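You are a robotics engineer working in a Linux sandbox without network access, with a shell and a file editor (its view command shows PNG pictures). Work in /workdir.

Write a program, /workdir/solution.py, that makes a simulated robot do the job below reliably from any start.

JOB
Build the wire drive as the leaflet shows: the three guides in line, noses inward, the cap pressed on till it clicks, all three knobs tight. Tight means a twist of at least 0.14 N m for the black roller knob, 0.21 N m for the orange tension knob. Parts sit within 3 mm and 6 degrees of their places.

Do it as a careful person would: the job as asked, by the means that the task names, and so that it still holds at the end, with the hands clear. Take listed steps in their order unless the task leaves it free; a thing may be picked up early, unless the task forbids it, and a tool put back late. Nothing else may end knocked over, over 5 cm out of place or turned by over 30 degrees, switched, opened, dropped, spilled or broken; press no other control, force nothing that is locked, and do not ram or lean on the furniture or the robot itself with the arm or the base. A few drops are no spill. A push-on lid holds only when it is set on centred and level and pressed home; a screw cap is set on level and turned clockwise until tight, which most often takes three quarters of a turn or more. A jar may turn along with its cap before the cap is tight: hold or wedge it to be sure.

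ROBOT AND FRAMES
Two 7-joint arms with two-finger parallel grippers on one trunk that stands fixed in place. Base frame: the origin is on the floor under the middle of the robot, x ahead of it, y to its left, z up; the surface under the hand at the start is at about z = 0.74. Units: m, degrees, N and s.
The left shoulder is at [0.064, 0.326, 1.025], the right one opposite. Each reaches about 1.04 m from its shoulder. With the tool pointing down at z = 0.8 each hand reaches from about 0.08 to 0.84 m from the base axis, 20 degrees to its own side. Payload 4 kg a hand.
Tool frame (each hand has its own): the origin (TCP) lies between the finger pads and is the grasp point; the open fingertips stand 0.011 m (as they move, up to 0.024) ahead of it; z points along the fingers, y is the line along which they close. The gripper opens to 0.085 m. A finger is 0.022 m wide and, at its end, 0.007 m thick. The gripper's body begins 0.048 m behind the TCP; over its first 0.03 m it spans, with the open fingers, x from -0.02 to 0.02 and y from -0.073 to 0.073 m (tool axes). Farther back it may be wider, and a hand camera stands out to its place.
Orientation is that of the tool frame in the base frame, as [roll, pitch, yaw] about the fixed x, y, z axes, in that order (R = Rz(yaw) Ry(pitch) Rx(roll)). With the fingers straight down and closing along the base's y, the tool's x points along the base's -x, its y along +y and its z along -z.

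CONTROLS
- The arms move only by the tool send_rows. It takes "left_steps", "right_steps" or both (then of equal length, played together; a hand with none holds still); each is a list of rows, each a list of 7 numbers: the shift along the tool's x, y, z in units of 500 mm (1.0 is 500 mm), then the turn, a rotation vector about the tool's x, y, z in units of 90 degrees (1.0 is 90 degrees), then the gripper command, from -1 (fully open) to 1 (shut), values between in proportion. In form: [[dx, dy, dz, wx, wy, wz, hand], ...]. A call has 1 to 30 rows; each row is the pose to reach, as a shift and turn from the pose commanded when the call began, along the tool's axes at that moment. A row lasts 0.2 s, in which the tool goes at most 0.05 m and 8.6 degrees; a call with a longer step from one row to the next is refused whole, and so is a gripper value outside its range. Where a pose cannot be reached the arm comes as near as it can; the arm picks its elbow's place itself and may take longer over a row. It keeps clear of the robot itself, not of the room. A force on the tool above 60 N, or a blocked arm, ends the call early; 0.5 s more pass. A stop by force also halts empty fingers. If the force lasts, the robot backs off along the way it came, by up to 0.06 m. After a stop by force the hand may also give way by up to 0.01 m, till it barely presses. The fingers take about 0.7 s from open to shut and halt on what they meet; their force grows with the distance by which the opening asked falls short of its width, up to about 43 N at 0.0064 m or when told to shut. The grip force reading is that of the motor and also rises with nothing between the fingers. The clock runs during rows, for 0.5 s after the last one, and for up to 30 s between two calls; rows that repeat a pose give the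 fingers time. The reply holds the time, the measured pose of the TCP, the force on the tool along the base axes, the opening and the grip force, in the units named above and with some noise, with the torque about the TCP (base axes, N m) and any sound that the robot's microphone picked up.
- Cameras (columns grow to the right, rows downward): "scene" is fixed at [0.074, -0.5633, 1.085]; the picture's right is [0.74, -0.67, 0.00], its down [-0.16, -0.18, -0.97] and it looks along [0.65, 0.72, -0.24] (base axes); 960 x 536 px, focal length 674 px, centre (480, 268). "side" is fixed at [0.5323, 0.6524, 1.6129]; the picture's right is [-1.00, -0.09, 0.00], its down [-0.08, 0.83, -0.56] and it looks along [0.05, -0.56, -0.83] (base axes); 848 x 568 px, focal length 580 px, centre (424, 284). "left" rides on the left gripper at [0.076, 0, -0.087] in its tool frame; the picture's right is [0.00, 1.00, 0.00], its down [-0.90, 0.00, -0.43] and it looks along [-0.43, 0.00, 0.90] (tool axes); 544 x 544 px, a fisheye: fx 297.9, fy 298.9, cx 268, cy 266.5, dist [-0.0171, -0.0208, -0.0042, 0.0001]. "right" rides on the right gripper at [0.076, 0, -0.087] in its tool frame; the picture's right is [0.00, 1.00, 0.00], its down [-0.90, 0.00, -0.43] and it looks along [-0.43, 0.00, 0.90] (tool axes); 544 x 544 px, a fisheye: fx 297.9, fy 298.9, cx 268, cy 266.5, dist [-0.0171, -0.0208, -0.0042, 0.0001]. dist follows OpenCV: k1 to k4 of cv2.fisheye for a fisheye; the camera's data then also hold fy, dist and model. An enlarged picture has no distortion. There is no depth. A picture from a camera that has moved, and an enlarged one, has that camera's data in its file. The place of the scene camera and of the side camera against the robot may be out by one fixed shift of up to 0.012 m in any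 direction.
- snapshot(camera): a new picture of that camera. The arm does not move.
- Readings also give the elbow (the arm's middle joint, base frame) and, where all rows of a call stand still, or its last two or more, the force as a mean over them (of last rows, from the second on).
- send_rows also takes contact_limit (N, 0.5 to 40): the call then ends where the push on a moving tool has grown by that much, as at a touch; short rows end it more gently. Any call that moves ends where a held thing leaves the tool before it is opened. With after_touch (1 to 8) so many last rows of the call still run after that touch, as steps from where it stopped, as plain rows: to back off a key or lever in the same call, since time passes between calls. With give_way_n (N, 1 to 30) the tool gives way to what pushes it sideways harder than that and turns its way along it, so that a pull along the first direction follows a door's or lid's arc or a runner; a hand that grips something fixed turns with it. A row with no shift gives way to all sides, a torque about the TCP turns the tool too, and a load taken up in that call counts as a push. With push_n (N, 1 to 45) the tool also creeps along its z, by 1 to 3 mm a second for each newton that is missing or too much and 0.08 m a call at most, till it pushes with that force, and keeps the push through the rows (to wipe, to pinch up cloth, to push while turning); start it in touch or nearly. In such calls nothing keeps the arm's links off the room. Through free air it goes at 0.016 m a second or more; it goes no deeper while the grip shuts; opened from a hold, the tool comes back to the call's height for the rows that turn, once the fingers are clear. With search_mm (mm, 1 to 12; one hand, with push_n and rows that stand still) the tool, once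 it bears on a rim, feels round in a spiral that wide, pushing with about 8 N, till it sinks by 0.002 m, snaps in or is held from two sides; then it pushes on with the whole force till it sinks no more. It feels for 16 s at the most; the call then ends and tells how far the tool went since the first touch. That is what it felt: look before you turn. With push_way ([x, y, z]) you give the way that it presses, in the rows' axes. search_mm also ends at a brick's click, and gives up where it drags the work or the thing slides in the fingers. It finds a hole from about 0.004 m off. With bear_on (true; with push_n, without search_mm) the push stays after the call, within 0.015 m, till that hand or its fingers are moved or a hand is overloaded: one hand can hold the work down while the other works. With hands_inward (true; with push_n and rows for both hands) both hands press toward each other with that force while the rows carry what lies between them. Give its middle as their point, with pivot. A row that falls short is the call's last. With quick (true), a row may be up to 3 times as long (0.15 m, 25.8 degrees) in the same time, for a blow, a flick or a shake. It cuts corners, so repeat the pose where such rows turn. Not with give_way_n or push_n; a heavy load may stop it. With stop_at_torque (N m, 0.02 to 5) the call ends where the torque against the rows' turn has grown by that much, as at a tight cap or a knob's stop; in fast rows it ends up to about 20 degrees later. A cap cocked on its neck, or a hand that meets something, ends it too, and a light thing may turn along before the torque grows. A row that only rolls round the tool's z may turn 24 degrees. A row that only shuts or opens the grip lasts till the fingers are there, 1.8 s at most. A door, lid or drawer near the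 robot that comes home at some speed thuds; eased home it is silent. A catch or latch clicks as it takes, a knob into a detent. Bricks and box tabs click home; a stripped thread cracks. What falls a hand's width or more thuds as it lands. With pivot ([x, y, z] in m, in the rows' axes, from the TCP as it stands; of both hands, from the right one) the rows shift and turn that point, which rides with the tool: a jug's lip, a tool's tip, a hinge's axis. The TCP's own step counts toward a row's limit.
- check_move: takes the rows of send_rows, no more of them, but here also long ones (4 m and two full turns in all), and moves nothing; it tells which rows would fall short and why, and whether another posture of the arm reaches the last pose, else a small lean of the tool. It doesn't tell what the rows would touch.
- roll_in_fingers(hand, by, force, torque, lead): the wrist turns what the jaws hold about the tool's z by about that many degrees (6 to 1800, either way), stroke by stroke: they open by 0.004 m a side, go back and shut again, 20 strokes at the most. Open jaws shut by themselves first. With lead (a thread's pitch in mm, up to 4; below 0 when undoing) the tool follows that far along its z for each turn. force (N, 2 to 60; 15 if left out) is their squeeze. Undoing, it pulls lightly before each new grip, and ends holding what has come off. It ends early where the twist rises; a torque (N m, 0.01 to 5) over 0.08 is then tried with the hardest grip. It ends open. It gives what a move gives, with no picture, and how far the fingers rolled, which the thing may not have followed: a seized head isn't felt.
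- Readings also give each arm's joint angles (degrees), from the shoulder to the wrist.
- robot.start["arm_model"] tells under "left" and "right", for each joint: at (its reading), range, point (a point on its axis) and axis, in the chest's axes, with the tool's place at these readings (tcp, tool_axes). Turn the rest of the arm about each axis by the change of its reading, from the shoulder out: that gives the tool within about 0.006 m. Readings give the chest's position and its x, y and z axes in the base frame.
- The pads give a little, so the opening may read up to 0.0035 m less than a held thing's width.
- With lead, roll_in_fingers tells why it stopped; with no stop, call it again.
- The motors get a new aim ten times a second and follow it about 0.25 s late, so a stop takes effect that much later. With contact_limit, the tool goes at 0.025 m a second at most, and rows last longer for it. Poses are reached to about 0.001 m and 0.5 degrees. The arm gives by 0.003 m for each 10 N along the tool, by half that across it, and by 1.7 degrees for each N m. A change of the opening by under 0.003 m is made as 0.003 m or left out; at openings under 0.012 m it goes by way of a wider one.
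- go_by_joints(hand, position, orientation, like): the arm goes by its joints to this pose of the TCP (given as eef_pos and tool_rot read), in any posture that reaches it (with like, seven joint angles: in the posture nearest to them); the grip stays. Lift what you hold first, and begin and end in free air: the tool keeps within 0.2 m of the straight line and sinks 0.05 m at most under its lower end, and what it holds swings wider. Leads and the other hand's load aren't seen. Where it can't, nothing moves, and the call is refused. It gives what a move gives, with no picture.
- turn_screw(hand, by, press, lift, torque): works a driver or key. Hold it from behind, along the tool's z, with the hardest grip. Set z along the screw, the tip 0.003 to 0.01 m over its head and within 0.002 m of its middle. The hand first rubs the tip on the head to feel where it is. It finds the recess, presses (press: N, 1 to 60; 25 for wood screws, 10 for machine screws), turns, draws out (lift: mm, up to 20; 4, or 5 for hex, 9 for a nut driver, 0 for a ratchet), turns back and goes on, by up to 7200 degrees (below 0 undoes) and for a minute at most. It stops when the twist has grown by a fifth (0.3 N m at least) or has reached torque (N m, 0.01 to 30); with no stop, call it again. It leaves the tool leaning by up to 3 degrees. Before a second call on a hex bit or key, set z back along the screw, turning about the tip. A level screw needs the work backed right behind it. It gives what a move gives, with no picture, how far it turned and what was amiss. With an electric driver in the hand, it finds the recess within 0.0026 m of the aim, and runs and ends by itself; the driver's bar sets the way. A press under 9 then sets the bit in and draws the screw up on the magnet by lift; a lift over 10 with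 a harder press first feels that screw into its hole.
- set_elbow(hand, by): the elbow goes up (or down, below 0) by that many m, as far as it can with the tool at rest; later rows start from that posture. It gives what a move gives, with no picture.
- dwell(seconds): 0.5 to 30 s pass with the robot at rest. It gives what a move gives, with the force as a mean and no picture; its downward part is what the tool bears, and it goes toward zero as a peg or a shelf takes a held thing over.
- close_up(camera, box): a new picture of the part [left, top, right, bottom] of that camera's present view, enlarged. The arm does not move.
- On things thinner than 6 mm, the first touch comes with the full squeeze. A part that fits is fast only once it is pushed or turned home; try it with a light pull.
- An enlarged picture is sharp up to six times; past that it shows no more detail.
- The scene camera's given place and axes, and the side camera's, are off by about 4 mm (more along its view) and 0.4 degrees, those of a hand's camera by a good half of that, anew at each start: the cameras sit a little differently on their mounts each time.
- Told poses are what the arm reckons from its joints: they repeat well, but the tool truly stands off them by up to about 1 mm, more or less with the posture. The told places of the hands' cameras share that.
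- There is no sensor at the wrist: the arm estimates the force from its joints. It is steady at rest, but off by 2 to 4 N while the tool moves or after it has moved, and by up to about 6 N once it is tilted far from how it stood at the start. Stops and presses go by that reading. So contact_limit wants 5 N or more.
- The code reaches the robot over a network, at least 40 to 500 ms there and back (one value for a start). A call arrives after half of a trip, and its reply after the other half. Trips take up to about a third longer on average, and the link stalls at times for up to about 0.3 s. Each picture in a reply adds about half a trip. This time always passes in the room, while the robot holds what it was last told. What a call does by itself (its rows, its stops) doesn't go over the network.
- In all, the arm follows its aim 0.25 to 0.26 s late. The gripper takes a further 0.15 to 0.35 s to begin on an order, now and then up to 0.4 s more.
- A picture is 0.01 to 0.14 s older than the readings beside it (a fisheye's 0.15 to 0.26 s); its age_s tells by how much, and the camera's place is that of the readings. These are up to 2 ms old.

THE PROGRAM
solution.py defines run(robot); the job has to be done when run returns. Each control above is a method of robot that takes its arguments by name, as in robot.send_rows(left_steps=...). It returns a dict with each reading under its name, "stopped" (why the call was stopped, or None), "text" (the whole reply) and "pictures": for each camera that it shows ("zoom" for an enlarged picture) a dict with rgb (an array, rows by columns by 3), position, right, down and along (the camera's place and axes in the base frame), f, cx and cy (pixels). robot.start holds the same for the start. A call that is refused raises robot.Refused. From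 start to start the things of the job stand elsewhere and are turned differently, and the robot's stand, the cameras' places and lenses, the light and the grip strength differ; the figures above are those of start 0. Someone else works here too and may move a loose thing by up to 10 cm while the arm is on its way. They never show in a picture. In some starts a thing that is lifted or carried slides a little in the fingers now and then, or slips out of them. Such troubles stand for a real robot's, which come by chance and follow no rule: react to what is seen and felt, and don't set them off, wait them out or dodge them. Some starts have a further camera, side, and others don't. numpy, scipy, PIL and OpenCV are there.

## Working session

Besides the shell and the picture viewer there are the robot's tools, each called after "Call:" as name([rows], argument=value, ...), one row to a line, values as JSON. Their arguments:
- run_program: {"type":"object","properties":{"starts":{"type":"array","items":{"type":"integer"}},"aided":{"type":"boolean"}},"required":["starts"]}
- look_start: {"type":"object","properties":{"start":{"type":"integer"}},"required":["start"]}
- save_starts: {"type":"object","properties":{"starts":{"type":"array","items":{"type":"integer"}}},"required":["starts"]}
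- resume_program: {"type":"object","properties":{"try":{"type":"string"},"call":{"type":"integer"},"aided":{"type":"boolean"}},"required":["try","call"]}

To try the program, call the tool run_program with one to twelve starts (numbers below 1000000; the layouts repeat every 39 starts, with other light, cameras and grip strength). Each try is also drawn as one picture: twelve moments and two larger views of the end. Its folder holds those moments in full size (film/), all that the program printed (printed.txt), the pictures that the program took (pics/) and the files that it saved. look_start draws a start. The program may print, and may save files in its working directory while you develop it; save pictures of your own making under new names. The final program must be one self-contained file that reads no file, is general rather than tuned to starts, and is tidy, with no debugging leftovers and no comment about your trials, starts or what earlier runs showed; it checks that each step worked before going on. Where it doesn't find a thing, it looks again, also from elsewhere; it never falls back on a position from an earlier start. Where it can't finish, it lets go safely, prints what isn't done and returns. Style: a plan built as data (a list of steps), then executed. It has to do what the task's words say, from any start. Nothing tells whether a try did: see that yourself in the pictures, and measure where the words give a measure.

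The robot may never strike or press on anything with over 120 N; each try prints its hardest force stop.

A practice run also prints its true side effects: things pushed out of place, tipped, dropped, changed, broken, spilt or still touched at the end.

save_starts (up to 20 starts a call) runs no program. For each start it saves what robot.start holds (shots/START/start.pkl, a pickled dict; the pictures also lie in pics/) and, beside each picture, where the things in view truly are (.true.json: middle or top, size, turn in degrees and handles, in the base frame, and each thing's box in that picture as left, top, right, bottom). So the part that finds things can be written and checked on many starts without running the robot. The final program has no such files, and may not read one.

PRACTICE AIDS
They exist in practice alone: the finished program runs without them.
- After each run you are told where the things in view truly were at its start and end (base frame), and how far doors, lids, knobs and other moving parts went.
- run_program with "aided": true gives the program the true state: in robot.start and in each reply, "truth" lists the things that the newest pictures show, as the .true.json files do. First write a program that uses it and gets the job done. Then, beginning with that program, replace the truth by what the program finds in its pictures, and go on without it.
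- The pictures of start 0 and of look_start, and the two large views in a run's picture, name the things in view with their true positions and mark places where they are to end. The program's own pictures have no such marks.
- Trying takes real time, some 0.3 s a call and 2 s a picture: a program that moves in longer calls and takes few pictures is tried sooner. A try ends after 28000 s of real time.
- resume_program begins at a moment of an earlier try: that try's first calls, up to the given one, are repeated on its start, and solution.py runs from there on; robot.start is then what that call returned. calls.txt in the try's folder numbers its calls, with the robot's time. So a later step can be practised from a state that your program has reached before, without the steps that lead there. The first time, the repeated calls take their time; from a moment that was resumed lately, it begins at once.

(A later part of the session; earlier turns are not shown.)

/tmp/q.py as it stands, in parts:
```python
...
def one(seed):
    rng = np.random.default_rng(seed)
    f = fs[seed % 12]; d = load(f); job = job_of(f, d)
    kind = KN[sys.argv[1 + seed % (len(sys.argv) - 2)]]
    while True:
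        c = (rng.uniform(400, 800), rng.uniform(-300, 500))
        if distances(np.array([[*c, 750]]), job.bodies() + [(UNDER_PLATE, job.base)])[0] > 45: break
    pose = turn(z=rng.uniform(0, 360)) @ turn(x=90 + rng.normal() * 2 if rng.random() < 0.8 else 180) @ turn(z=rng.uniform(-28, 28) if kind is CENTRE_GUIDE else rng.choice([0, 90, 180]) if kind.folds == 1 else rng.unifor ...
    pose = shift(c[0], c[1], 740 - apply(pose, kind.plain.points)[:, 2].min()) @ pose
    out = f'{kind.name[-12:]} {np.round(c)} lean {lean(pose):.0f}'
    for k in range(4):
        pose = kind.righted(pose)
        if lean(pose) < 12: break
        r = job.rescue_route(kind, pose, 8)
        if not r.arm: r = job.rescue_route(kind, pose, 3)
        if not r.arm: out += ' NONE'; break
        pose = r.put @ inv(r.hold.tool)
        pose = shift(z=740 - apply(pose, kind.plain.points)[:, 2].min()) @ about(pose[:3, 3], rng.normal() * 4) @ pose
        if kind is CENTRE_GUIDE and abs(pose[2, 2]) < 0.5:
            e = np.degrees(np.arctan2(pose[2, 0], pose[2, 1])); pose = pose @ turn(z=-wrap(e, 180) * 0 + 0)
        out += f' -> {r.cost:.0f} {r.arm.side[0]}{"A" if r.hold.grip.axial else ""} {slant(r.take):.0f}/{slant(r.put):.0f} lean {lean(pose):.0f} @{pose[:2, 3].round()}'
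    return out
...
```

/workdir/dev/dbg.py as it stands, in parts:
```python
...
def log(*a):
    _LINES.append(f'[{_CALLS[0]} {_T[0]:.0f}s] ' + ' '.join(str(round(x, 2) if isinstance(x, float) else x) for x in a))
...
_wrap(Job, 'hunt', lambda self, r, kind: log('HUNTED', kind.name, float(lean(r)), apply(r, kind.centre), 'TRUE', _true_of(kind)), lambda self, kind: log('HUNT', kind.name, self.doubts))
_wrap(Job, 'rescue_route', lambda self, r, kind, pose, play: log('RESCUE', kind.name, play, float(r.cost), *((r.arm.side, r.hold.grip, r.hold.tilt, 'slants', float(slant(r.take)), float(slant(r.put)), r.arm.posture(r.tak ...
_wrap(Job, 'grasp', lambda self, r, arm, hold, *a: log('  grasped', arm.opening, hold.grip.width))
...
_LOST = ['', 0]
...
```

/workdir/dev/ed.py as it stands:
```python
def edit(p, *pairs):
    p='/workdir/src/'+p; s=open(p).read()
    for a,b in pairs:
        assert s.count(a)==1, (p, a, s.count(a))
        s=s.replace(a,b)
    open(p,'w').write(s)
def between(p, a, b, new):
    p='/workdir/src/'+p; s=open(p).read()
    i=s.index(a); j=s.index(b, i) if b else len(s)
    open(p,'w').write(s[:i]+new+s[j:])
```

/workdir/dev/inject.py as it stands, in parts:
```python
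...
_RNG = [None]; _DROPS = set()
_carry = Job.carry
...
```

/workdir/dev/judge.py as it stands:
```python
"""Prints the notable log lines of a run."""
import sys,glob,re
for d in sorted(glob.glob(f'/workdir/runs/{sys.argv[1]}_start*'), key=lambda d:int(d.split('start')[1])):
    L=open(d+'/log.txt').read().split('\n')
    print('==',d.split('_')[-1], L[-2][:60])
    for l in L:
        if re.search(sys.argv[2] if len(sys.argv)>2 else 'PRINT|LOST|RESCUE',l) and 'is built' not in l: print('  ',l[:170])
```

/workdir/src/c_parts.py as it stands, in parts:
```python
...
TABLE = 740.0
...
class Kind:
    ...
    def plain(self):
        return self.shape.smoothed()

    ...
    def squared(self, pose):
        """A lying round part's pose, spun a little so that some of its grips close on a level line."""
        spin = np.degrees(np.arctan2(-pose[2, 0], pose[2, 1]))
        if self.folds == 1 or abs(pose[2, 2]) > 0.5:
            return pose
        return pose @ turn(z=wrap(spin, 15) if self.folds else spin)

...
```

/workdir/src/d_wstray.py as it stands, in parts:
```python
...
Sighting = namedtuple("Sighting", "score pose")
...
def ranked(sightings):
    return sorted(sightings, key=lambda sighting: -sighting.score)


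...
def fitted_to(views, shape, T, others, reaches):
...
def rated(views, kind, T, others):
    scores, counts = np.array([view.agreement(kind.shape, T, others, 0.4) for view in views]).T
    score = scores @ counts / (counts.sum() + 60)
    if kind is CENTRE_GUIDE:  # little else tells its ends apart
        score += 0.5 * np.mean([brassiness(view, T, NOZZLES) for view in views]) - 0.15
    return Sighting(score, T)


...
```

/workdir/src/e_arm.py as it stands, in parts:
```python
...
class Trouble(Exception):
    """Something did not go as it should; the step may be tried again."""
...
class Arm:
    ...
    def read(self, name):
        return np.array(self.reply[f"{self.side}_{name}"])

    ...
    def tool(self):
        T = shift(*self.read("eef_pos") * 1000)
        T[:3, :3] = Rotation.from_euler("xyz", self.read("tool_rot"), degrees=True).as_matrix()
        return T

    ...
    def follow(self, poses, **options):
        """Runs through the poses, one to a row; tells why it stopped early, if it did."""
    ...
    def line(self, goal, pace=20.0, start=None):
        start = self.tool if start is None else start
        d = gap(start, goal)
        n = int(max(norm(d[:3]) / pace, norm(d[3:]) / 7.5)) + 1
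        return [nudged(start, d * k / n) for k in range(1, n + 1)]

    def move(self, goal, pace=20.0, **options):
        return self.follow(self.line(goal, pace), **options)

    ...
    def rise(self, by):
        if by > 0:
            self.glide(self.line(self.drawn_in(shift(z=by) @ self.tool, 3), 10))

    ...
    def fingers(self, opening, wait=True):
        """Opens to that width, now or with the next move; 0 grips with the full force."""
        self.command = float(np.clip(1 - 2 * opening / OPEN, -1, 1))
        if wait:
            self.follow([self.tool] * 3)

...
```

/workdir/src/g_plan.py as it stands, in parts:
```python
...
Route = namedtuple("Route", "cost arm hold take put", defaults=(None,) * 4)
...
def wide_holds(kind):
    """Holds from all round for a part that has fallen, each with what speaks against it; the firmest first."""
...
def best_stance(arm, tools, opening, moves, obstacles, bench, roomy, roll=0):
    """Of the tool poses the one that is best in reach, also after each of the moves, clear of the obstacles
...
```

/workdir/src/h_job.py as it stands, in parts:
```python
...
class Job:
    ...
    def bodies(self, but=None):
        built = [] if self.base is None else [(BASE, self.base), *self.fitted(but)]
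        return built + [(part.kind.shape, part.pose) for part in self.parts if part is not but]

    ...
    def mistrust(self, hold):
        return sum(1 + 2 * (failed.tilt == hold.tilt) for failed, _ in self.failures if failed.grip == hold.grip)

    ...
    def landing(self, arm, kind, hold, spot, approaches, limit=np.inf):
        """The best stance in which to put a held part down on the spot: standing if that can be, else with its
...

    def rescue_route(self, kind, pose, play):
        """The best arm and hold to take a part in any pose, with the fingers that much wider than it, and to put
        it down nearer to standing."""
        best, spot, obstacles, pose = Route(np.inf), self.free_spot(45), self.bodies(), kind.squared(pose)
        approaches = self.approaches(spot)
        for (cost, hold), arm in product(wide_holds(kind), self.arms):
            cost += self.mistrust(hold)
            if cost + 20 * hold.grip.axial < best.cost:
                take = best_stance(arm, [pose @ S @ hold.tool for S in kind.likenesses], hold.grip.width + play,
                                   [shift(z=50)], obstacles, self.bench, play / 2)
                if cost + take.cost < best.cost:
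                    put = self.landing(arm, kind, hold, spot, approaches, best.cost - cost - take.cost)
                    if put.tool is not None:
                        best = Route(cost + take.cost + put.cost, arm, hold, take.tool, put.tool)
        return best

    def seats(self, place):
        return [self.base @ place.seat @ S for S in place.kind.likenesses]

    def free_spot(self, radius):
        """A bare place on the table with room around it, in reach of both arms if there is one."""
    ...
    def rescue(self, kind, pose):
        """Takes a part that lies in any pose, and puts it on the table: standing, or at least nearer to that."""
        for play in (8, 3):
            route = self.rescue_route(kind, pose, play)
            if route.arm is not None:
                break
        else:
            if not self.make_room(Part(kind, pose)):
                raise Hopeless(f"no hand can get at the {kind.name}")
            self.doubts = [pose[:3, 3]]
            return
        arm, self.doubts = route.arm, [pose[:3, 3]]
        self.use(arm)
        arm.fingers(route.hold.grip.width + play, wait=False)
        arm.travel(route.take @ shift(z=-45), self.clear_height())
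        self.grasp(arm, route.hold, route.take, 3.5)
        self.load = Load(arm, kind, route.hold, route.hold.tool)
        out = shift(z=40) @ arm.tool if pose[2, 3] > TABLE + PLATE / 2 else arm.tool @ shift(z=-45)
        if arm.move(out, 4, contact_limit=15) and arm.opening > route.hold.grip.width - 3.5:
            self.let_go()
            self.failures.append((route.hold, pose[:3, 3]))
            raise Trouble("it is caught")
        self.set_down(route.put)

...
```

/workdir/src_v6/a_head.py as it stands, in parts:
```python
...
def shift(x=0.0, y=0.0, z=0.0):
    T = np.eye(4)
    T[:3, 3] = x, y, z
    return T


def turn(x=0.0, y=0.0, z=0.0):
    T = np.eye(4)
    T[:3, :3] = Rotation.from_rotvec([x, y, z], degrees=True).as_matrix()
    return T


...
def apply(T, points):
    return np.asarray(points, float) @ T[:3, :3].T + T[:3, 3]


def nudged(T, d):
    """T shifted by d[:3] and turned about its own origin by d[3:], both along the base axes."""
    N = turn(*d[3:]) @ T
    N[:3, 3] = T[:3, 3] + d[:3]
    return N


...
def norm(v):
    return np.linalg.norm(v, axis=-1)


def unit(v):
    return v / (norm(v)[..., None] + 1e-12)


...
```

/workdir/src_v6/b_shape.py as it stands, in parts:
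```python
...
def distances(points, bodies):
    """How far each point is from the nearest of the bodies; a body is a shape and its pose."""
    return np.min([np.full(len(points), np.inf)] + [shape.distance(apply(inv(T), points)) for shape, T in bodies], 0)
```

```bash
cd /workdir; cat > /tmp/e.py <<'EOF'
exec(open('/workdir/dev/ed.py').read())
between('h_job.py', "    def rescue_route", "    def seats", '''    def rescue_route(self, kind, pose, play, skew):
        """The best arm and hold to take a part in any pose, and to put it down nearer to standing. The fingers
        come wider than it by the play, and may be askew to it, so that it turns as they shut."""
        best, spot, obstacles = Route(np.inf), self.free_spot(45), self.bodies()
        approaches, poses = self.approaches(spot), [kind.squared(pose) @ S for S in kind.likenesses]
        for (cost, hold), arm in product(wide_holds(kind), self.arms):
            cost += self.mistrust(hold)
            if cost + 20 * hold.grip.axial < best.cost:
                tools = [nudged(T @ hold.tool, [0, 0, 0, 0, 0, a]) for T in poses for a in {-skew, skew}]
                take = best_stance(arm, tools, hold.grip.width + play, [shift(z=50)], obstacles, self.bench, play / 2)
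                if cost + take.cost < best.cost:
                    put = self.landing(arm, kind, hold, spot, approaches, best.cost - cost - take.cost)
                    if put.tool is not None:
                        best = Route(cost + take.cost + put.cost, arm, hold, take.tool, put.tool)
        return best

''')
edit('h_job.py',
("""        for play in (8, 3):
            route = self.rescue_route(kind, pose, play)
""", """        for play, skew in ((8, 0), (3, 0), (12, 15), (20, 30)):
            route = self.rescue_route(kind, pose, play, skew)
"""))
EOF
python3 /tmp/e.py; python3 - <<'EOF'
s=open('/tmp/q.py').read()
s=s.replace("""        r = job.rescue_route(kind, pose, 8)
        if not r.arm: r = job.rescue_route(kind, pose, 3)
""","""        for play, skew in ((8, 0), (3, 0), (12, 15), (20, 30)):
            r = job.rescue_route(kind, pose, play, skew)
            if r.arm: break
        if play != 8: out += f' ({play})'
""")
open('/workdir/dev/q.py','w').write(s)
s=open('/workdir/dev/dbg.py').read()
s=s.replace("lambda self, r, kind, pose, play: log('RESCUE'","lambda self, r, kind, pose, play, skew: log('RESCUE'")
open('/workdir/dev/dbg.py','w').write(s)
EOF
OMP_NUM_THREADS=1 timeout 570 python3 dev/q.py "white centre guide" 10;  OMP_NUM_THREADS=1 timeout 500 python3 dev/q.py "yellow shaft cap" "blue inlet guide" "black roller knob" "orange tension knob" "red pressure bridge" "geared pressure roller" "black drive gear" 42
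```

```text
centre guide [ 416. -287.] lean 180 -> 25 r 45/45 lean 90 @[379.  11.] -> 5 r 45/45 lean 0 @[390.  -0.]
centre guide [731.  27.] lean 90 (12) -> 48 r 60/30 lean 180 @[ 390. -220.] -> 26 l 45/45 lean 90 @[ 403. -212.] -> 5 l 45/45 lean 0 @[ 390. -220.]
centre guide [505. -61.] lean 94 -> 10 l 49/45 lean 0 @[390. -70.]
centre guide [721. 166.] lean 86 -> 22 l 4/0 lean 90 @[ 442. -197.] -> 10 r 45/45 lean 0 @[ 450. -210.]
centre guide [777. 109.] lean 87 -> 22 lA 15/15 lean 90 @[401. -11.] -> 9 r 45/45 lean 0 @[390.   0.]
centre guide [606. -71.] lean 89 -> 10 r 59/30 lean 0 @[390. 270.]
centre guide [615. -25.] lean 87 -> 21 r 12/15 lean 90 @[ 387. -208.] -> 8 l 45/45 lean 0 @[ 400. -200.]
centre guide [650. 418.] lean 89 -> 21 l 1/0 lean 90 @[554. 166.] -> 9 r 45/45 lean 0 @[540. 170.]
centre guide [531. 490.] lean 85 -> 21 l 10/15 lean 90 @[379. -79.] -> 10 r 45/45 lean 0 @[390. -90.]
centre guide [748. -71.] lean 92 (20) NONE
ow shaft cap [ 416. -287.] lean 180 -> 31 l 60/30 lean 90 @[396.  -6.] -> 13 r 60/30 lean 0 @[390.   0.]
 inlet guide [731.  27.] lean 90 (12) -> 7 r 60/30 lean 0 @[ 390. -218.]
 roller knob [505. -61.] lean 94 -> 6 l 49/45 lean 0 @[390. -70.]
tension knob [721. 166.] lean 86 -> 20 l 7/0 lean 90 @[ 441. -196.] -> 5 r 45/45 lean 0 @[ 450. -210.]
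ssure bridge [777. 109.] lean 87 -> 10 r 42/45 lean 0 @[392.  -7.]
ssure roller [606. -71.] lean 89 -> 3 r 44/45 lean 0 @[390. 270.]
k drive gear [615. -25.] lean 87 -> 20 r 12/15 lean 90 @[ 390. -206.] -> 7 l 45/45 lean 0 @[ 400. -200.]
ow shaft cap [650. 418.] lean 89 -> 20 l 1/0 lean 90 @[548. 168.] -> 13 r 60/30 lean 0 @[540. 170.]
 inlet guide [531. 490.] lean 85 -> 9 l 25/60 lean 0 @[391. -91.]
 roller knob [748. -71.] lean 92 (12) -> 29 l 23/15 lean 90 @[398.   8.] -> 4 l 45/45 lean 0 @[390.   0.]
tension knob [ 605. -191.] lean 180 -> 23 r 45/45 lean 90 @[399. -84.] -> 4 r 45/45 lean 0 @[390. -70.]
ssure bridge [451.  99.] lean 89 -> 7 r 44/45 lean 0 @[396.  54.]
ssure roller [500. 457.] lean 93 -> 5 l 48/45 lean 0 @[390.   0.]
k drive gear [746. 384.] lean 93 -> 12 l 33/60 lean 0 @[ 390. -220.]
ow shaft cap [732. -11.] lean 180 -> 32 l 60/30 lean 90 @[394. -63.] -> 13 l 30/60 lean 0 @[390. -70.]
 inlet guide [677. 353.] lean 91 -> 5 r 44/45 lean 0 @[ 448. -209.]
 roller knob [438. -22.] lean 91 -> 6 r 47/45 lean 0 @[390.   0.]
tension knob [ 738. -171.] lean 86 -> 3 l 42/45 lean 0 @[390. 270.]
ssure bridge [560. 274.] lean 94 -> 10 l 34/60 lean 0 @[ 394. -204.]
ssure roller [568. 441.] lean 91 -> 6 l 31/60 lean 0 @[540. 170.]
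k drive gear [440. 489.] lean 90 -> 11 l 31/60 lean 0 @[390. -90.]
ow shaft cap [712. 185.] lean 90 -> 12 r 60/30 lean 0 @[390.   0.]
 inlet guide [739. 120.] lean 94 -> 21 lA 4/0 lean 90 @[375. -64.] -> 7 r 45/45 lean 0 @[388. -70.]
 roller knob [678. 213.] lean 91 -> 21 l 15/0 lean 90 @[393.  61.] -> 4 l 45/45 lean 0 @[390.  50.]
tension knob [532.  24.] lean 89 -> 3 r 45/45 lean 0 @[390.   0.]
ssure bridge [ 464. -300.] lean 90 -> 11 r 45/45 lean 0 @[ 397. -220.]
ssure roller [427. 270.] lean 90 -> 5 r 47/45 lean 0 @[390. -70.]
k drive gear [448. -41.] lean 90 -> 10 l 30/60 lean 0 @[ 450. -210.]
ow shaft cap [741. 408.] lean 91 -> 20 l 1/0 lean 90 @[396.  -6.] -> 13 r 60/30 lean 0 @[390.   0.]
 inlet guide [608. -88.] lean 91 -> 6 r 44/45 lean 0 @[390. 272.]
 roller knob [494.  43.] lean 89 -> 9 r 59/30 lean 0 @[ 400. -200.]
tension knob [ 761. -246.] lean 92 -> 4 l 47/45 lean 0 @[540. 170.]
ssure bridge [787. 237.] lean 89 -> 5 r 44/45 lean 0 @[390. -83.]
ssure roller [763. -97.] lean 90 -> 12 l 50/45 lean 0 @[390.  -0.]
k drive gear [402. 398.] lean 91 -> 7 l 47/45 lean 0 @[390. -70.]
ow shaft cap [774. 457.] lean 87 -> 21 l 18/15 lean 90 @[396.  44.] -> 12 r 60/30 lean 0 @[390.  50.]
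 inlet guide [472.  19.] lean 92 -> 5 l 43/45 lean 0 @[390.   2.]
 roller knob [682. 229.] lean 92 -> 7 l 33/60 lean 0 @[ 390. -220.]
tension knob [ 773. -268.] lean 88 -> 7 r 28/60 lean 0 @[390. -70.]
ssure bridge [776. 233.] lean 87 -> 8 r 42/45 lean 0 @[ 448. -217.]
ssure roller [ 777. -252.] lean 180 -> 23 l 45/45 lean 90 @[398.   8.] -> 2 l 46/45 lean 0 @[390.   0.]
k drive gear [782. 314.] lean 180 -> 22 l 45/45 lean 90 @[401. 270.] -> 8 r 45/45 lean 0 @[390. 270.]
```

```bash
cd /workdir; cat > /tmp/e.py <<'EOF'
exec(open('/workdir/dev/ed.py').read())
between('d_wstray.py', "def polished", "def find_fallen", '''def can_rest(kind, T, others):
    """Whether the part in that pose is borne by the table or by other things, and is inside none of them."""
    skin = apply(T, kind.plain.points)
    core, height = 0.8 * skin + 0.2 * apply(T, kind.centre), skin[:, 2].min() - TABLE
    built = [(shape, pose) for shape, pose in others if pose[2, 3] > TABLE + 1]
    return (height > -5 and min(height, distances(skin, others).min()) < 8 and distances(skin, built).min() > -3.3
            and np.mean(distances(core, others) < 0) < 0.5)


def polished(views, kind, T, others):
    """The sighting near T that fits all views best, let down on the table if it is close to that."""
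    T = fitted_to(views, kind.plain, T, others, (1.6, 1.2, 1))
    if kind.folds > 1:
        spins = np.arange(0, 360 / kind.folds, 30 / kind.radius)
        T = ranked(rated(views, kind, T @ turn(z=a), others) for a in spins)[0].pose
    T = fitted_to(views, kind.shape, T, others, (1, 1, 0.7, 0.7, 0.5))
    height = apply(T, kind.plain.points)[:, 2].min() - TABLE
    score = rated(views, kind, T, others).score if can_rest(kind, T, others) else 0.0
    return Sighting(score, shift(z=-height) @ T if height < 5 else T)


''')
EOF
python3 /tmp/e.py
cat > dev/short.py <<'EOF'


# ---- only the first steps (development only)
PLAN = PLAN[:3]
_LEFT = {0: 1, 1: 2, 2: 1}
_carry2 = Job.carry
def _carry_again(self, tool):
    n = len(self.seated)
    if _RNG[0] is None: _RNG[0] = np.random.default_rng(int(self.arms[0].lens['rgb'].sum()))
    if _LEFT.get(n) and sys._getframe(1).f_code.co_name == 'insert':
        _LEFT[n] -= 1
        arm, kind, _, held = self.load
        low = _RNG[0].random() < 0.4
        arm.rise(25 if low else tool[2, 3] - arm.tool[2, 3])
        way = tool[:2, 3] - arm.tool[:2, 3]
        share = 0 if low else _RNG[0].choice([0.0, _RNG[0].uniform(0, 0.5), _RNG[0].uniform(0, 0.9)])
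        if share:
            arm.move(shift(*share * way) @ arm.tool, 35)
        log('INJECT', kind.name, float(share), arm.tool[:3, 3], 'base', self.base[:2, 3])
        arm.fingers(arm.opening + 6, wait=False)
        Arm.follow(arm, arm.line(shift(*unit(way) * min(30 if low else 80, (1 - share) * norm(way)), 30 * low) @ arm.tool, 15 if low else 25))
        arm.fingers(0)
        _LOST[:] = [kind.name, 2]
        raise Trouble('injected drop')
    return _carry(self, tool)
Job.carry = _carry_again
EOF
./build.sh dev/dbg.py dev/inject.py dev/short.py
```

```text
(no output)
```

Call:
run_program(starts=[129,130,131,132,133,134,135,136], aided=true)

```text
start 129: the program ran to its end; ended at 1341 s after 569 calls; force stops 0; side effects: none; picture: runs/023_start129/film.png
truly, at the start (base frame, m): wire drive base middle [0.426, -0.07, 0.798], turned -11.0 degrees; brass pinion middle [0.473, 0.372, 0.745], turned -24.0 degrees; white centre guide middle [0.334, 0.355, 0.755], turned 54.0 degrees; black drive gear middle [0.442, 0.134, 0.751], turned 41.0 degrees; grooved feed roller middle [0.339, 0.115, 0.746], turned 132.0 degrees; geared pressure roller middle [0.52, -0.224, 0.751], turned 149.0 degrees; black drive gear middle [0.619, 0.173, 0.751], turned 26.0 degrees; grooved feed roller middle [0.763, 0.278, 0.746], turned 29.0 degrees; geared pressure roller middle [0.625, -0.139, 0.751], turned 80.0 degrees; blue inlet guide middle [0.336, -0.25, 0.756], turned -147.0 degrees; brass outlet guide middle [0.647, -0.269, 0.756], turned 0.0 degrees; red pressure bridge middle [0.647, -0.012, 0.75], turned 92.0 degrees; yellow shaft cap middle [0.607, 0.265, 0.748], turned -85.0 degrees; black roller knob middle [0.53, 0.227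, 0.751], turned -168.0 degrees; black roller knob middle [0.447, 0.072, 0.751], turned 56.0 degrees; orange tension knob middle [0.626, -0.333, 0.757], turned -141.0 degrees
truly, at the end (base frame, m): wire drive base middle [0.426, -0.07, 0.798], turned -11.0 degrees; brass pinion middle [0.419, -0.108, 0.823], turned -63.0 degrees; white centre guide middle [0.426, -0.072, 0.833], turned -12.0 degrees; black drive gear middle [0.442, 0.134, 0.751], turned 41.0 degrees; grooved feed roller middle [0.339, 0.115, 0.746], turned 132.0 degrees; geared pressure roller middle [0.52, -0.224, 0.751], turned 149.0 degrees; black drive gear middle [0.619, 0.173, 0.751], turned 26.0 degrees; grooved feed roller middle [0.763, 0.278, 0.746], turned 29.0 degrees; geared pressure roller middle [0.625, -0.139, 0.751], turned 80.0 degrees; blue inlet guide middle [0.336, -0.25, 0.756], turned -147.0 degrees; brass outlet guide middle [0.647, -0.269, 0.756], turned 0.0 degrees; red pressure bridge middle [0.647, -0.012, 0.75], turned 92.0 degrees; yellow shaft cap middle [0.419, -0.107, 0.837], turned -44.0 degrees; black roller knob middle [0.53, 0.227, 0.751], turned -168.0 degrees; black roller knob middle [0.447, 0.072, 0.751], turned 56.0 degrees; orange tension knob middle [0.626, -0.333, 0.757], turned -141.0 degrees
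[569] The wire drive is built.
real 1845 cpu 356

start 130: the program did not end by itself; ended at 357 s after 253 calls; force stops 0; side effects: none; picture: runs/023_start130/film.png
truly, at the start (base frame, m): wire drive base middle [0.677, -0.164, 0.798], turned 85.0 degrees; brass pinion middle [0.664, 0.327, 0.745], turned 161.0 degrees; white centre guide middle [0.628, -0.031, 0.755], turned -140.0 degrees; black drive gear middle [0.633, 0.495, 0.751], turned 67.0 degrees; grooved feed roller middle [0.782, 0.189, 0.746], turned 139.0 degrees; geared pressure roller middle [0.788, -0.16, 0.751], turned 90.0 degrees; black drive gear middle [0.741, 0.42, 0.751], turned 110.0 degrees; grooved feed roller middle [0.713, 0.12, 0.746], turned 80.0 degrees; geared pressure roller middle [0.608, -0.388, 0.751], turned -114.0 degrees; blue inlet guide middle [0.71, 0.015, 0.756], turned -162.0 degrees; brass outlet guide middle [0.494, 0.159, 0.756], turned -28.0 degrees; red pressure bridge middle [0.509, 0.024, 0.75], turned 140.0 degrees; yellow shaft cap middle [0.679, 0.394, 0.748], turned -141.0 degrees; black roller knob middle [0.538, 0.108, 0.751], turned 25.0 degrees; black roller knob middle [0.731, 0.271, 0.751], turned 88.0 degrees; orange tension knob middle [0.518, -0.081, 0.757], turned 97.0 degrees
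truly, at the end (base frame, m): wire drive base middle [0.677, -0.164, 0.798], turned 85.0 degrees; brass pinion middle [0.715, -0.167, 0.823], turned -146.0 degrees; white centre guide middle [0.649, -0.098, 0.747], turned -141.0 degrees; black drive gear middle [0.633, 0.495, 0.751], turned 67.0 degrees; grooved feed roller middle [0.782, 0.189, 0.746], turned 139.0 degrees; geared pressure roller middle [0.788, -0.16, 0.751], turned 90.0 degrees; black drive gear middle [0.741, 0.42, 0.751], turned 110.0 degrees; grooved feed roller middle [0.713, 0.12, 0.746], turned 80.0 degrees; geared pressure roller middle [0.608, -0.388, 0.751], turned -114.0 degrees; blue inlet guide middle [0.71, 0.015, 0.756], turned -162.0 degrees; brass outlet guide middle [0.494, 0.159, 0.756], turned -28.0 degrees; red pressure bridge middle [0.509, 0.024, 0.75], turned 140.0 degrees; yellow shaft cap middle [0.679, 0.394, 0.748], turned -141.0 degrees; black roller knob middle [0.538, 0.108, 0.751], turned 25.0 degrees; black roller knob middle [0.731, 0.271, 0.751], turned 88.0 degrees; orange tension knob middle [0.518, -0.081, 0.757], turned 97.0 degrees

start 131: the program ran to its end; ended at 924 s after 493 calls; force stops 0; side effects: none; picture: runs/023_start131/film.png
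truly, at the start (base frame, m): wire drive base middle [0.572, 0.1, 0.798], turned -90.0 degrees; brass pinion middle [0.35, 0.115, 0.745], turned 69.0 degrees; white centre guide middle [0.663, 0.43, 0.755], turned -29.0 degrees; black drive gear middle [0.459, 0.192, 0.751], turned -34.0 degrees; grooved feed roller middle [0.491, 0.316, 0.746], turned -32.0 degrees; geared pressure roller middle [0.546, -0.069, 0.751], turned -170.0 degrees; black drive gear middle [0.424, 0.534, 0.751], turned 16.0 degrees; grooved feed roller middle [0.727, 0.034, 0.746], turned 149.0 degrees; geared pressure roller middle [0.435, 0.001, 0.751], turned -70.0 degrees; blue inlet guide middle [0.473, -0.175, 0.756], turned 139.0 degrees; brass outlet guide middle [0.454, -0.345, 0.756], turned -122.0 degrees; red pressure bridge middle [0.674, -0.056, 0.75], turned -98.0 degrees; yellow shaft cap middle [0.437, 0.123, 0.748], turned 84.0 degrees; black roller knob middle [0.461, 0.381, 0.751], turned -81.0 degrees; black roller knob middle [0.699, 0.14, 0.751], turned 73.0 degrees; orange tension knob middle [0.598, -0.23, 0.757], turned 124.0 degrees
truly, at the end (base frame, m): wire drive base middle [0.573, 0.1, 0.798], turned -90.0 degrees; brass pinion middle [0.534, 0.1, 0.823], turned 90.0 degrees; white centre guide middle [0.57, 0.1, 0.833], turned 90.0 degrees; black drive gear middle [0.459, 0.192, 0.751], turned -34.0 degrees; grooved feed roller middle [0.491, 0.316, 0.746], turned -32.0 degrees; geared pressure roller middle [0.546, -0.069, 0.751], turned -170.0 degrees; black drive gear middle [0.424, 0.534, 0.751], turned 16.0 degrees; grooved feed roller middle [0.727, 0.034, 0.746], turned 149.0 degrees; geared pressure roller middle [0.435, 0.001, 0.751],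 turned -70.0 degrees; blue inlet guide middle [0.473, -0.175, 0.756], turned 139.0 degrees; brass outlet guide middle [0.454, -0.345, 0.756], turned -122.0 degrees; red pressure bridge middle [0.674, -0.056, 0.75], turned -98.0 degrees; yellow shaft cap middle [0.534, 0.1, 0.837], turned 60.0 degrees; black roller knob middle [0.461, 0.381, 0.751], turned -81.0 degrees; black roller knob middle [0.699, 0.14, 0.751], turned 73.0 degrees; orange tension knob middle [0.598, -0.23, 0.757], turned 124.0 degrees
[493] The wire drive is built.
real 1883 cpu 418

start 132: the program ran to its end; ended at 1092 s after 524 calls; force stops 0; side effects: none; picture: runs/023_start132/film.png
truly, at the start (base frame, m): wire drive base middle [0.529, -0.006, 0.798], turned -89.0 degrees; brass pinion middle [0.68, 0.09, 0.745], turned 89.0 degrees; white centre guide middle [0.334, 0.348, 0.755], turned 51.0 degrees; black drive gear middle [0.523, 0.148, 0.751], turned 97.0 degrees; grooved feed roller middle [0.634, 0.195, 0.746], turned 44.0 degrees; geared pressure roller middle [0.673, -0.315, 0.751], turned -28.0 degrees; black drive gear middle [0.366, -0.047, 0.751], turned -7.0 degrees; grooved feed roller middle [0.404, 0.291, 0.746], turned -112.0 degrees; geared pressure roller middle [0.568, -0.198, 0.751], turned -112.0 degrees; blue inlet guide middle [0.337, -0.148, 0.756], turned -165.0 degrees; brass outlet guide middle [0.394, 0.016, 0.756], turned -79.0 degrees; red pressure bridge middle [0.674, 0.011, 0.75], turned 82.0 degrees; yellow shaft cap middle [0.374, -0.099, 0.748], turned -103.0 degrees; black roller knob middle [0.628, 0.296, 0.751], turned 127.0 degrees; black roller knob middle [0.528, 0.227, 0.751], turned 12.0 degrees; orange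 tension knob middle [0.704, -0.251, 0.757], turned 121.0 degrees
truly, at the end (base frame, m): wire drive base middle [0.529, -0.006, 0.798], turned -89.0 degrees; brass pinion middle [0.491, -0.007, 0.823], turned 40.0 degrees; white centre guide middle [0.527, -0.006, 0.833], turned 91.0 degrees; black drive gear middle [0.523, 0.148, 0.751], turned 97.0 degrees; grooved feed roller middle [0.634, 0.195, 0.746], turned 44.0 degrees; geared pressure roller middle [0.673, -0.315, 0.751], turned -28.0 degrees; black drive gear middle [0.366, -0.047, 0.751], turned -7.0 degrees; grooved feed roller middle [0.404, 0.291, 0.746], turned -112.0 degrees; geared pressure roller middle [0.568, -0.198, 0.751], turned -112.0 degrees; blue inlet guide middle [0.337, -0.148, 0.756], turned -165.0 degrees; brass outlet guide middle [0.394, 0.016, 0.756], turned -79.0 degrees; red pressure bridge middle [0.674, 0.011, 0.75], turned 82.0 degrees; yellow shaft cap middle [0.491, -0.007, 0.837], turned -92.0 degrees; black roller knob middle [0.628, 0.296, 0.751], turned 127.0 degrees; black roller knob middle [0.528, 0.227, 0.751], turned 12.0 degrees; orange tension knob middle [0.704, -0.251, 0.757], turned 121.0 degrees
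[524] The wire drive is built.
real 1976 cpu 452

start 133: the program ran to its end; ended at 1244 s after 554 calls; force stops 0; side effects: none; picture: runs/023_start133/film.png
truly, at the start (base frame, m): wire drive base middle [0.551, 0.126, 0.798], turned 120.0 degrees; brass pinion middle [0.446, 0.585, 0.745], turned 100.0 degrees; white centre guide middle [0.422, 0.367, 0.755], turned -10.0 degrees; black drive gear middle [0.433, 0.449, 0.751], turned -152.0 degrees; grooved feed roller middle [0.77, 0.253, 0.746], turned -152.0 degrees; geared pressure roller middle [0.379, -0.074, 0.751], turned 166.0 degrees; black drive gear middle [0.528, 0.408, 0.751], turned -43.0 degrees; grooved feed roller middle [0.694, 0.559, 0.746], turned -142.0 degrees; geared pressure roller middle [0.571, -0.259, 0.751], turned 121.0 degrees; blue inlet guide middle [0.506, -0.059, 0.756], turned -45.0 degrees; brass outlet guide middle [0.383, 0.158, 0.756], turned 28.0 degrees; red pressure bridge middle [0.441, -0.323, 0.75], turned 95.0 degrees; yellow shaft cap middle [0.414, 0.01, 0.748], turned -47.0 degrees; black roller knob middle [0.611, 0.348, 0.751], turned 20.0 degrees; black roller knob middle [0.483, 0.327, 0.751], turned 177.0 degrees; orange tension knob middle [0.37, -0.183, 0.757], turned -18.0 degrees
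truly, at the end (base frame, m): wire drive base middle [0.551, 0.126, 0.798], turned 120.0 degrees; brass pinion middle [0.584, 0.146, 0.823], turned 30.0 degrees; white centre guide middle [0.553, 0.128, 0.833], turned 120.0 degrees; black drive gear middle [0.433, 0.449, 0.751], turned -152.0 degrees; grooved feed roller middle [0.77, 0.253, 0.746], turned -152.0 degrees; geared pressure roller middle [0.379, -0.074, 0.751], turned 166.0 degrees; black drive gear middle [0.528, 0.408, 0.751], turned -43.0 degrees; grooved feed roller middle [0.694, 0.559, 0.746], turned -142.0 degrees; geared pressure roller middle [0.571, -0.259, 0.751], turned 121.0 degrees; blue inlet guide middle [0.506, -0.059, 0.756], turned -45.0 degrees; brass outlet guide middle [0.383, 0.158, 0.756], turned 28.0 degrees; red pressure bridge middle [0.441, -0.323, 0.75], turned 95.0 degrees; yellow shaft cap middle [0.585, 0.146, 0.837], turned 179.0 degrees; black roller knob middle [0.611, 0.348, 0.751], turned 20.0 degrees; black roller knob middle [0.483, 0.327, 0.751], turned 177.0 degrees; orange tension knob middle [0.37, -0.183, 0.757], turned -18.0 degrees
[554] The wire drive is built.
real 1799 cpu 349

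start 134: the simulator could not run this start; take another

start 135: the simulator could not run this start; take another

start 136: the simulator could not run this start; take another
```

```bash
cd /workdir; df -h . /tmp; du -sh runs; free -m; ls runs | tail -20; wc -l src/*.py; tail -20 runs/023_start130/printed.txt; tail -20 runs/023_start130/calls.txt; ls runs/023_start130 | head -30
```

```text
Filesystem      Size  Used Avail Use% Mounted on
/dev/vda        252G   11G   71G  14% /
/dev/vda        252G   11G   71G  14% /
9.4G	runs
               total        used        free      shared  buff/cache   available
Mem:            3984         379        3110          13         746        3604
Swap:              0           0           0
022_start117
022_start118
022_start119
022_start120
022_start121
022_start122
022_start123
022_start124
022_start125
022_start126
022_start127
022_start128
023_start129
023_start130
023_start131
023_start132
023_start133
023_start134
023_start135
023_start136
   90 src/a_head.py
  143 src/b_shape.py
  183 src/c_parts.py
  201 src/d_view.py
  113 src/d_wstray.py
  240 src/e_arm.py
  102 src/f_bench.py
   61 src/g_plan.py
  674 src/h_job.py
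 1807 total
234 314.6 s close_up
235 318.5 s send_rows
236 319.3 s send_rows
237 319.4 s close_up
238 319.4 s close_up
239 319.5 s close_up
240 319.6 s close_up
241 319.7 s close_up
242 319.8 s close_up
243 319.9 s close_up
244 320.0 s close_up
245 320.1 s close_up
246 320.2 s close_up
247 320.3 s close_up
248 320.4 s close_up
249 351.8 s send_rows
250 355.4 s send_rows
251 356.3 s send_rows
252 357.0 s send_rows
253 357.1 s snapshot
calls.txt
ex_0157.pkl
ex_0248.pkl
f0157_544_-153.jpg
f0248_623_-232.jpg
f0248_627_-184.jpg
f0248_631_-136.jpg
f0248_635_-88.jpg
f0248_671_-235.jpg
f0248_675_-188.jpg
f0248_679_-140.jpg
f0248_683_-92.jpg
f0248_719_-239.jpg
f0248_723_-192.jpg
f0248_727_-144.jpg
f0248_731_-96.jpg
film
film.png
pics
printed.txt
solution.py
v0021_id.jpg
v0027_id.jpg
v0028_id.jpg
v0029_id.jpg
v0030_id.jpg
v0034_id.jpg
v0038_id.jpg
v0042_id.jpg
v0043_id.jpg
```

```bash
cd /workdir; python3 dev/judge.py 023 'PRINT|LOST|RESCUE|INJECT|HUNTED' 2>&1 | cut -c1-220 | head -120
```

```text
== start129 [569 1341s] PRINT The wire drive is built.
   [62 112s] PRINT look the bench over: the base is not where it was
   [159 289s] INJECT brass pinion 0.0 [472.9 371.6 904.3] base [426.2  -72.49]
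   [161 292s] PRINT seat the brass pinion: injected drop
   [189 357s] HUNTED brass pinion 0.0 [461.02 337.94 745.  ] TRUE [(189, [460, 338, 745], 0)]
   [230 428s] INJECT white centre guide 0.45 [376.1 163.9 915. ] base [425.71 -72.36]
   [232 431s] PRINT seat the white centre guide: injected drop
   [252 471s] HUNTED white centre guide 0.0 [381.08 135.08 755.  ] TRUE [(252, [381, 135, 755], 0)]
   [270 518s] INJECT white centre guide 0.0 [379.3 134.4 802.8] base [425.71 -72.36]
   [272 522s] PRINT seat the white centre guide: injected drop
   [295 570s] HUNTED white centre guide 0.04 [383.9  116.73 755.  ] TRUE [(295, [383, 117, 755], 0)]
   [341 656s] INJECT yellow shaft cap 0.52 [509.7  69.8 907.5] base [424.69 -72.21]
   [343 659s] PRINT seat the yellow shaft cap: injected drop
   [363 701s] HUNTED yellow shaft cap 179.88 [528.39 133.94 746.52] TRUE [(363, [528, 134, 748], 180)]
   [363 701s] RESCUE yellow shaft cap 8 30.83 left Grip(heading=0, width=18, low=0, high=10, x=0.0, y=0.0, axial=False) -120 slants 59.89 30.0 [   4.43   72.43    0.     64.
   [396 800s] HUNTED yellow shaft cap 84.51 [374.83 231.6  749.56] TRUE [(396, [374, 232, 749], 88)]
   [396 800s] RESCUE yellow shaft cap 8 14.81 right Grip(heading=0, width=18, low=4, high=14, x=0.0, y=0.0, axial=False) -45 slants 39.51 45.0 [  79.9    65.45    0.     62.
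   [404 847s] PRINT seat the yellow shaft cap: the right hand does not get to its pose
   [427 914s] HUNTED yellow shaft cap 84.21 [374.84 231.72 749.59] TRUE [(427, [374, 232, 749], 88)]
   [427 914s] RESCUE yellow shaft cap 8 14.75 right Grip(heading=0, width=18, low=4, high=14, x=0.0, y=0.0, axial=False) -45 slants 39.21 45.0 [  79.78   65.28    0.     62.
   [435 961s] PRINT seat the yellow shaft cap: the right hand does not get to its pose
   [457 1062s] HUNTED yellow shaft cap 84.6 [374.69 231.71 749.54] TRUE [(457, [374, 232, 749], 88)]
   [457 1062s] RESCUE yellow shaft cap 8 14.6 right Grip(heading=0, width=18, low=4, high=14, x=0.0, y=0.0, axial=False) -45 slants 39.6 45.0 [  79.93   65.66    0.     62.0
   [461 1082s] PRINT seat the yellow shaft cap: the right hand fell short on its way
   [488 1144s] HUNTED yellow shaft cap 85.74 [375.01 231.62 749.42] TRUE [(488, [374, 232, 749], 88)]
   [488 1144s] RESCUE yellow shaft cap 8 16.66 right Grip(heading=0, width=18, low=4, high=14, x=0.0, y=0.0, axial=False) 60 slants 25.74 60.0 [ 73.68  61.39   0.    63.29 -
   [533 1272s] HUNTED yellow shaft cap 0.31 [375.75 250.28 748.03] TRUE [(533, [375, 250, 748], 0)]
Traceback (most recent call last):
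  File "/workdir/dev/judge.py", line 4, in <module>
    L=open(d+'/log.txt').read().split('\n')
      ~~~~^^^^^^^^^^^^^^
FileNotFoundError: [Errno 2] No such file or directory: '/workdir/runs/023_start130/log.txt'
```

```bash
cd /workdir; ls -la runs/023_start13[0456] | grep -v jpg | head -60; cat runs/023_start130/printed.txt; cat runs/023_start134/printed.txt; sed -n 150,253p runs/023_start130/calls.txt | awk '{printf "%s %s %s | ", $1,$2,$4} END {print ""}'
```

```text
runs/023_start130:
total 36416
drwxr-xr-x   4 agent agent     4096 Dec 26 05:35 .
drwxr-xr-x 112 agent agent     4096 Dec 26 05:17 ..
-rw-r--r--   1 agent agent     5295 Jan  1  1970 calls.txt
-rw-r--r--   1 agent agent  2668312 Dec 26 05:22 ex_0157.pkl
-rw-r--r--   1 agent agent 31983369 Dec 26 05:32 ex_0248.pkl
drwxr-xr-x   2 agent agent     4096 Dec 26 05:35 film
-rw-r--r--   1 agent agent  1283426 Jan  1  1970 film.png
drwxr-xr-x   2 agent agent    12288 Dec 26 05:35 pics
-rw-r--r--   1 agent agent        0 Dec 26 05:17 printed.txt
-rw-r--r--   1 agent agent    98974 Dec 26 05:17 solution.py

runs/023_start134:
total 14828
drwxr-xr-x   4 agent agent    4096 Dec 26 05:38 .
drwxr-xr-x 112 agent agent    4096 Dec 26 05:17 ..
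drwxr-xr-x   2 agent agent   20480 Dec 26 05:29 .link
-rw-r--r--   1 agent agent 2668309 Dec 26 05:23 ex_0139.pkl
-rw-r--r--   1 agent agent 2668309 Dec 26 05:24 ex_0180.pkl
-rw-r--r--   1 agent agent 2668309 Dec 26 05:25 ex_0211.pkl
-rw-r--r--   1 agent agent 2667972 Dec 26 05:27 ex_0272.pkl
-rw-r--r--   1 agent agent 2667972 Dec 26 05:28 ex_0282.pkl
drwxr-xr-x   2 agent agent   12288 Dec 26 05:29 pics
-rw-r--r--   1 agent agent       0 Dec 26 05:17 printed.txt
-rw-r--r--   1 agent agent   98974 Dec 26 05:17 solution.py

runs/023_start135:
total 19548
drwxr-xr-x   4 agent agent    4096 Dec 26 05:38 .
drwxr-xr-x 112 agent agent    4096 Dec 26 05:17 ..
drwxr-xr-x   2 agent agent   20480 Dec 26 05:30 .link
-rw-r--r--   1 agent agent 2668143 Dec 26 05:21 ex_0129.pkl
-rw-r--r--   1 agent agent 2668143 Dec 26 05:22 ex_0142.pkl
-rw-r--r--   1 agent agent 2668143 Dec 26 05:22 ex_0162.pkl
-rw-r--r--   1 agent agent 2668306 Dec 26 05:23 ex_0200.pkl
-rw-r--r--   1 agent agent 2667969 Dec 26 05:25 ex_0265.pkl
-rw-r--r--   1 agent agent 2667972 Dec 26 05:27 ex_0302.pkl
-rw-r--r--   1 agent agent 2667972 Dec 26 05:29 ex_0341.pkl
drwxr-xr-x   2 agent agent   12288 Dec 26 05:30 pics
-rw-r--r--   1 agent agent       0 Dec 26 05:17 printed.txt
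-rw-r--r--   1 agent agent   98974 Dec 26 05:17 solution.py

runs/023_start136:
total 17164
drwxr-xr-x   4 agent agent    4096 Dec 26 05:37 .
drwxr-xr-x 112 agent agent    4096 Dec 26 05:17 ..
drwxr-xr-x   2 agent agent   20480 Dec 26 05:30 .link
-rw-r--r--   1 agent agent 2668304 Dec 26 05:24 ex_0146.pkl
-rw-r--r--   1 agent agent 2667968 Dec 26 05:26 ex_0210.pkl
-rw-r--r--   1 agent agent 2667968 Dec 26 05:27 ex_0220.pkl
-rw-r--r--   1 agent agent 2667968 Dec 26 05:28 ex_0232.pkl
-rw-r--r--   1 agent agent 2667968 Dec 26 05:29 ex_0244.pkl
-rw-r--r--   1 agent agent 2667969 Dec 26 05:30 ex_0256.pkl
drwxr-xr-x   2 agent agent   12288 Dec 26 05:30 pics
-rw-r--r--   1 agent agent       0 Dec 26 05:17 printed.txt
-rw-r--r--   1 agent agent   98974 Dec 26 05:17 solution.py
150 227.1 send_rows | 151 227.1 close_up | 152 231.1 send_rows | 153 231.9 send_rows | 154 231.9 close_up | 155 235.9 send_rows | 156 236.7 send_rows | 157 236.7 close_up | 158 243.9 send_rows | 159 247.0 go_by_joints | 160 248.4 send_rows | 161 249.9 send_rows | 162 250.0 close_up | 163 250.9 send_rows | 164 253.2 send_rows | 165 254.0 send_rows | 166 254.8 send_rows | 167 255.5 send_rows | 168 256.3 send_rows | 169 258.0 send_rows | 170 258.1 close_up | 171 260.0 send_rows | 172 262.0 send_rows | 173 262.8 send_rows | 174 262.8 close_up | 175 263.1 close_up | 176 264.2 send_rows | 177 264.9 send_rows | 178 265.7 send_rows | 179 266.4 send_rows | 180 267.2 send_rows | 181 270.2 send_rows | 182 270.2 close_up | 183 272.0 send_rows | 184 273.9 send_rows | 185 274.0 close_up | 186 277.0 send_rows | 187 278.4 send_rows | 188 278.4 close_up | 189 279.6 send_rows | 190 281.9 send_rows | 191 282.7 send_rows | 192 283.4 send_rows | 193 284.2 send_rows | 194 285.0 send_rows | 195 286.5 send_rows | 196 286.6 close_up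 | 197 290.3 send_rows | 198 291.2 send_rows | 199 292.6 send_rows | 200 294.2 send_rows | 201 295.8 send_rows | 202 296.5 send_rows | 203 298.4 send_rows | 204 300.9 send_rows | 205 301.7 send_rows | 206 301.7 snapshot | 207 306.8 send_rows | 208 307.7 send_rows | 209 307.8 close_up | 210 307.9 close_up | 211 307.9 close_up | 212 308.0 close_up | 213 308.1 close_up | 214 308.2 close_up | 215 308.3 close_up | 216 308.4 close_up | 217 308.5 close_up | 218 308.6 close_up | 219 308.6 close_up | 220 308.7 close_up | 221 312.7 send_rows | 222 313.5 send_rows | 223 313.6 close_up | 224 313.6 close_up | 225 313.8 close_up | 226 313.8 close_up | 227 313.9 close_up | 228 314.0 close_up | 229 314.1 close_up | 230 314.2 close_up | 231 314.3 close_up | 232 314.4 close_up | 233 314.5 close_up | 234 314.6 close_up | 235 318.5 send_rows | 236 319.3 send_rows | 237 319.4 close_up | 238 319.4 close_up | 239 319.5 close_up | 240 319.6 close_up | 241 319.7 close_up | 242 319.8 close_up | 243 319.9 close_up | 244 320.0 close_up | 245 320.1 close_up | 246 320.2 close_up | 247 320.3 close_up | 248 320.4 close_up | 249 351.8 send_rows | 250 355.4 send_rows | 251 356.3 send_rows | 252 357.0 send_rows | 253 357.1 snapshot | 
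```

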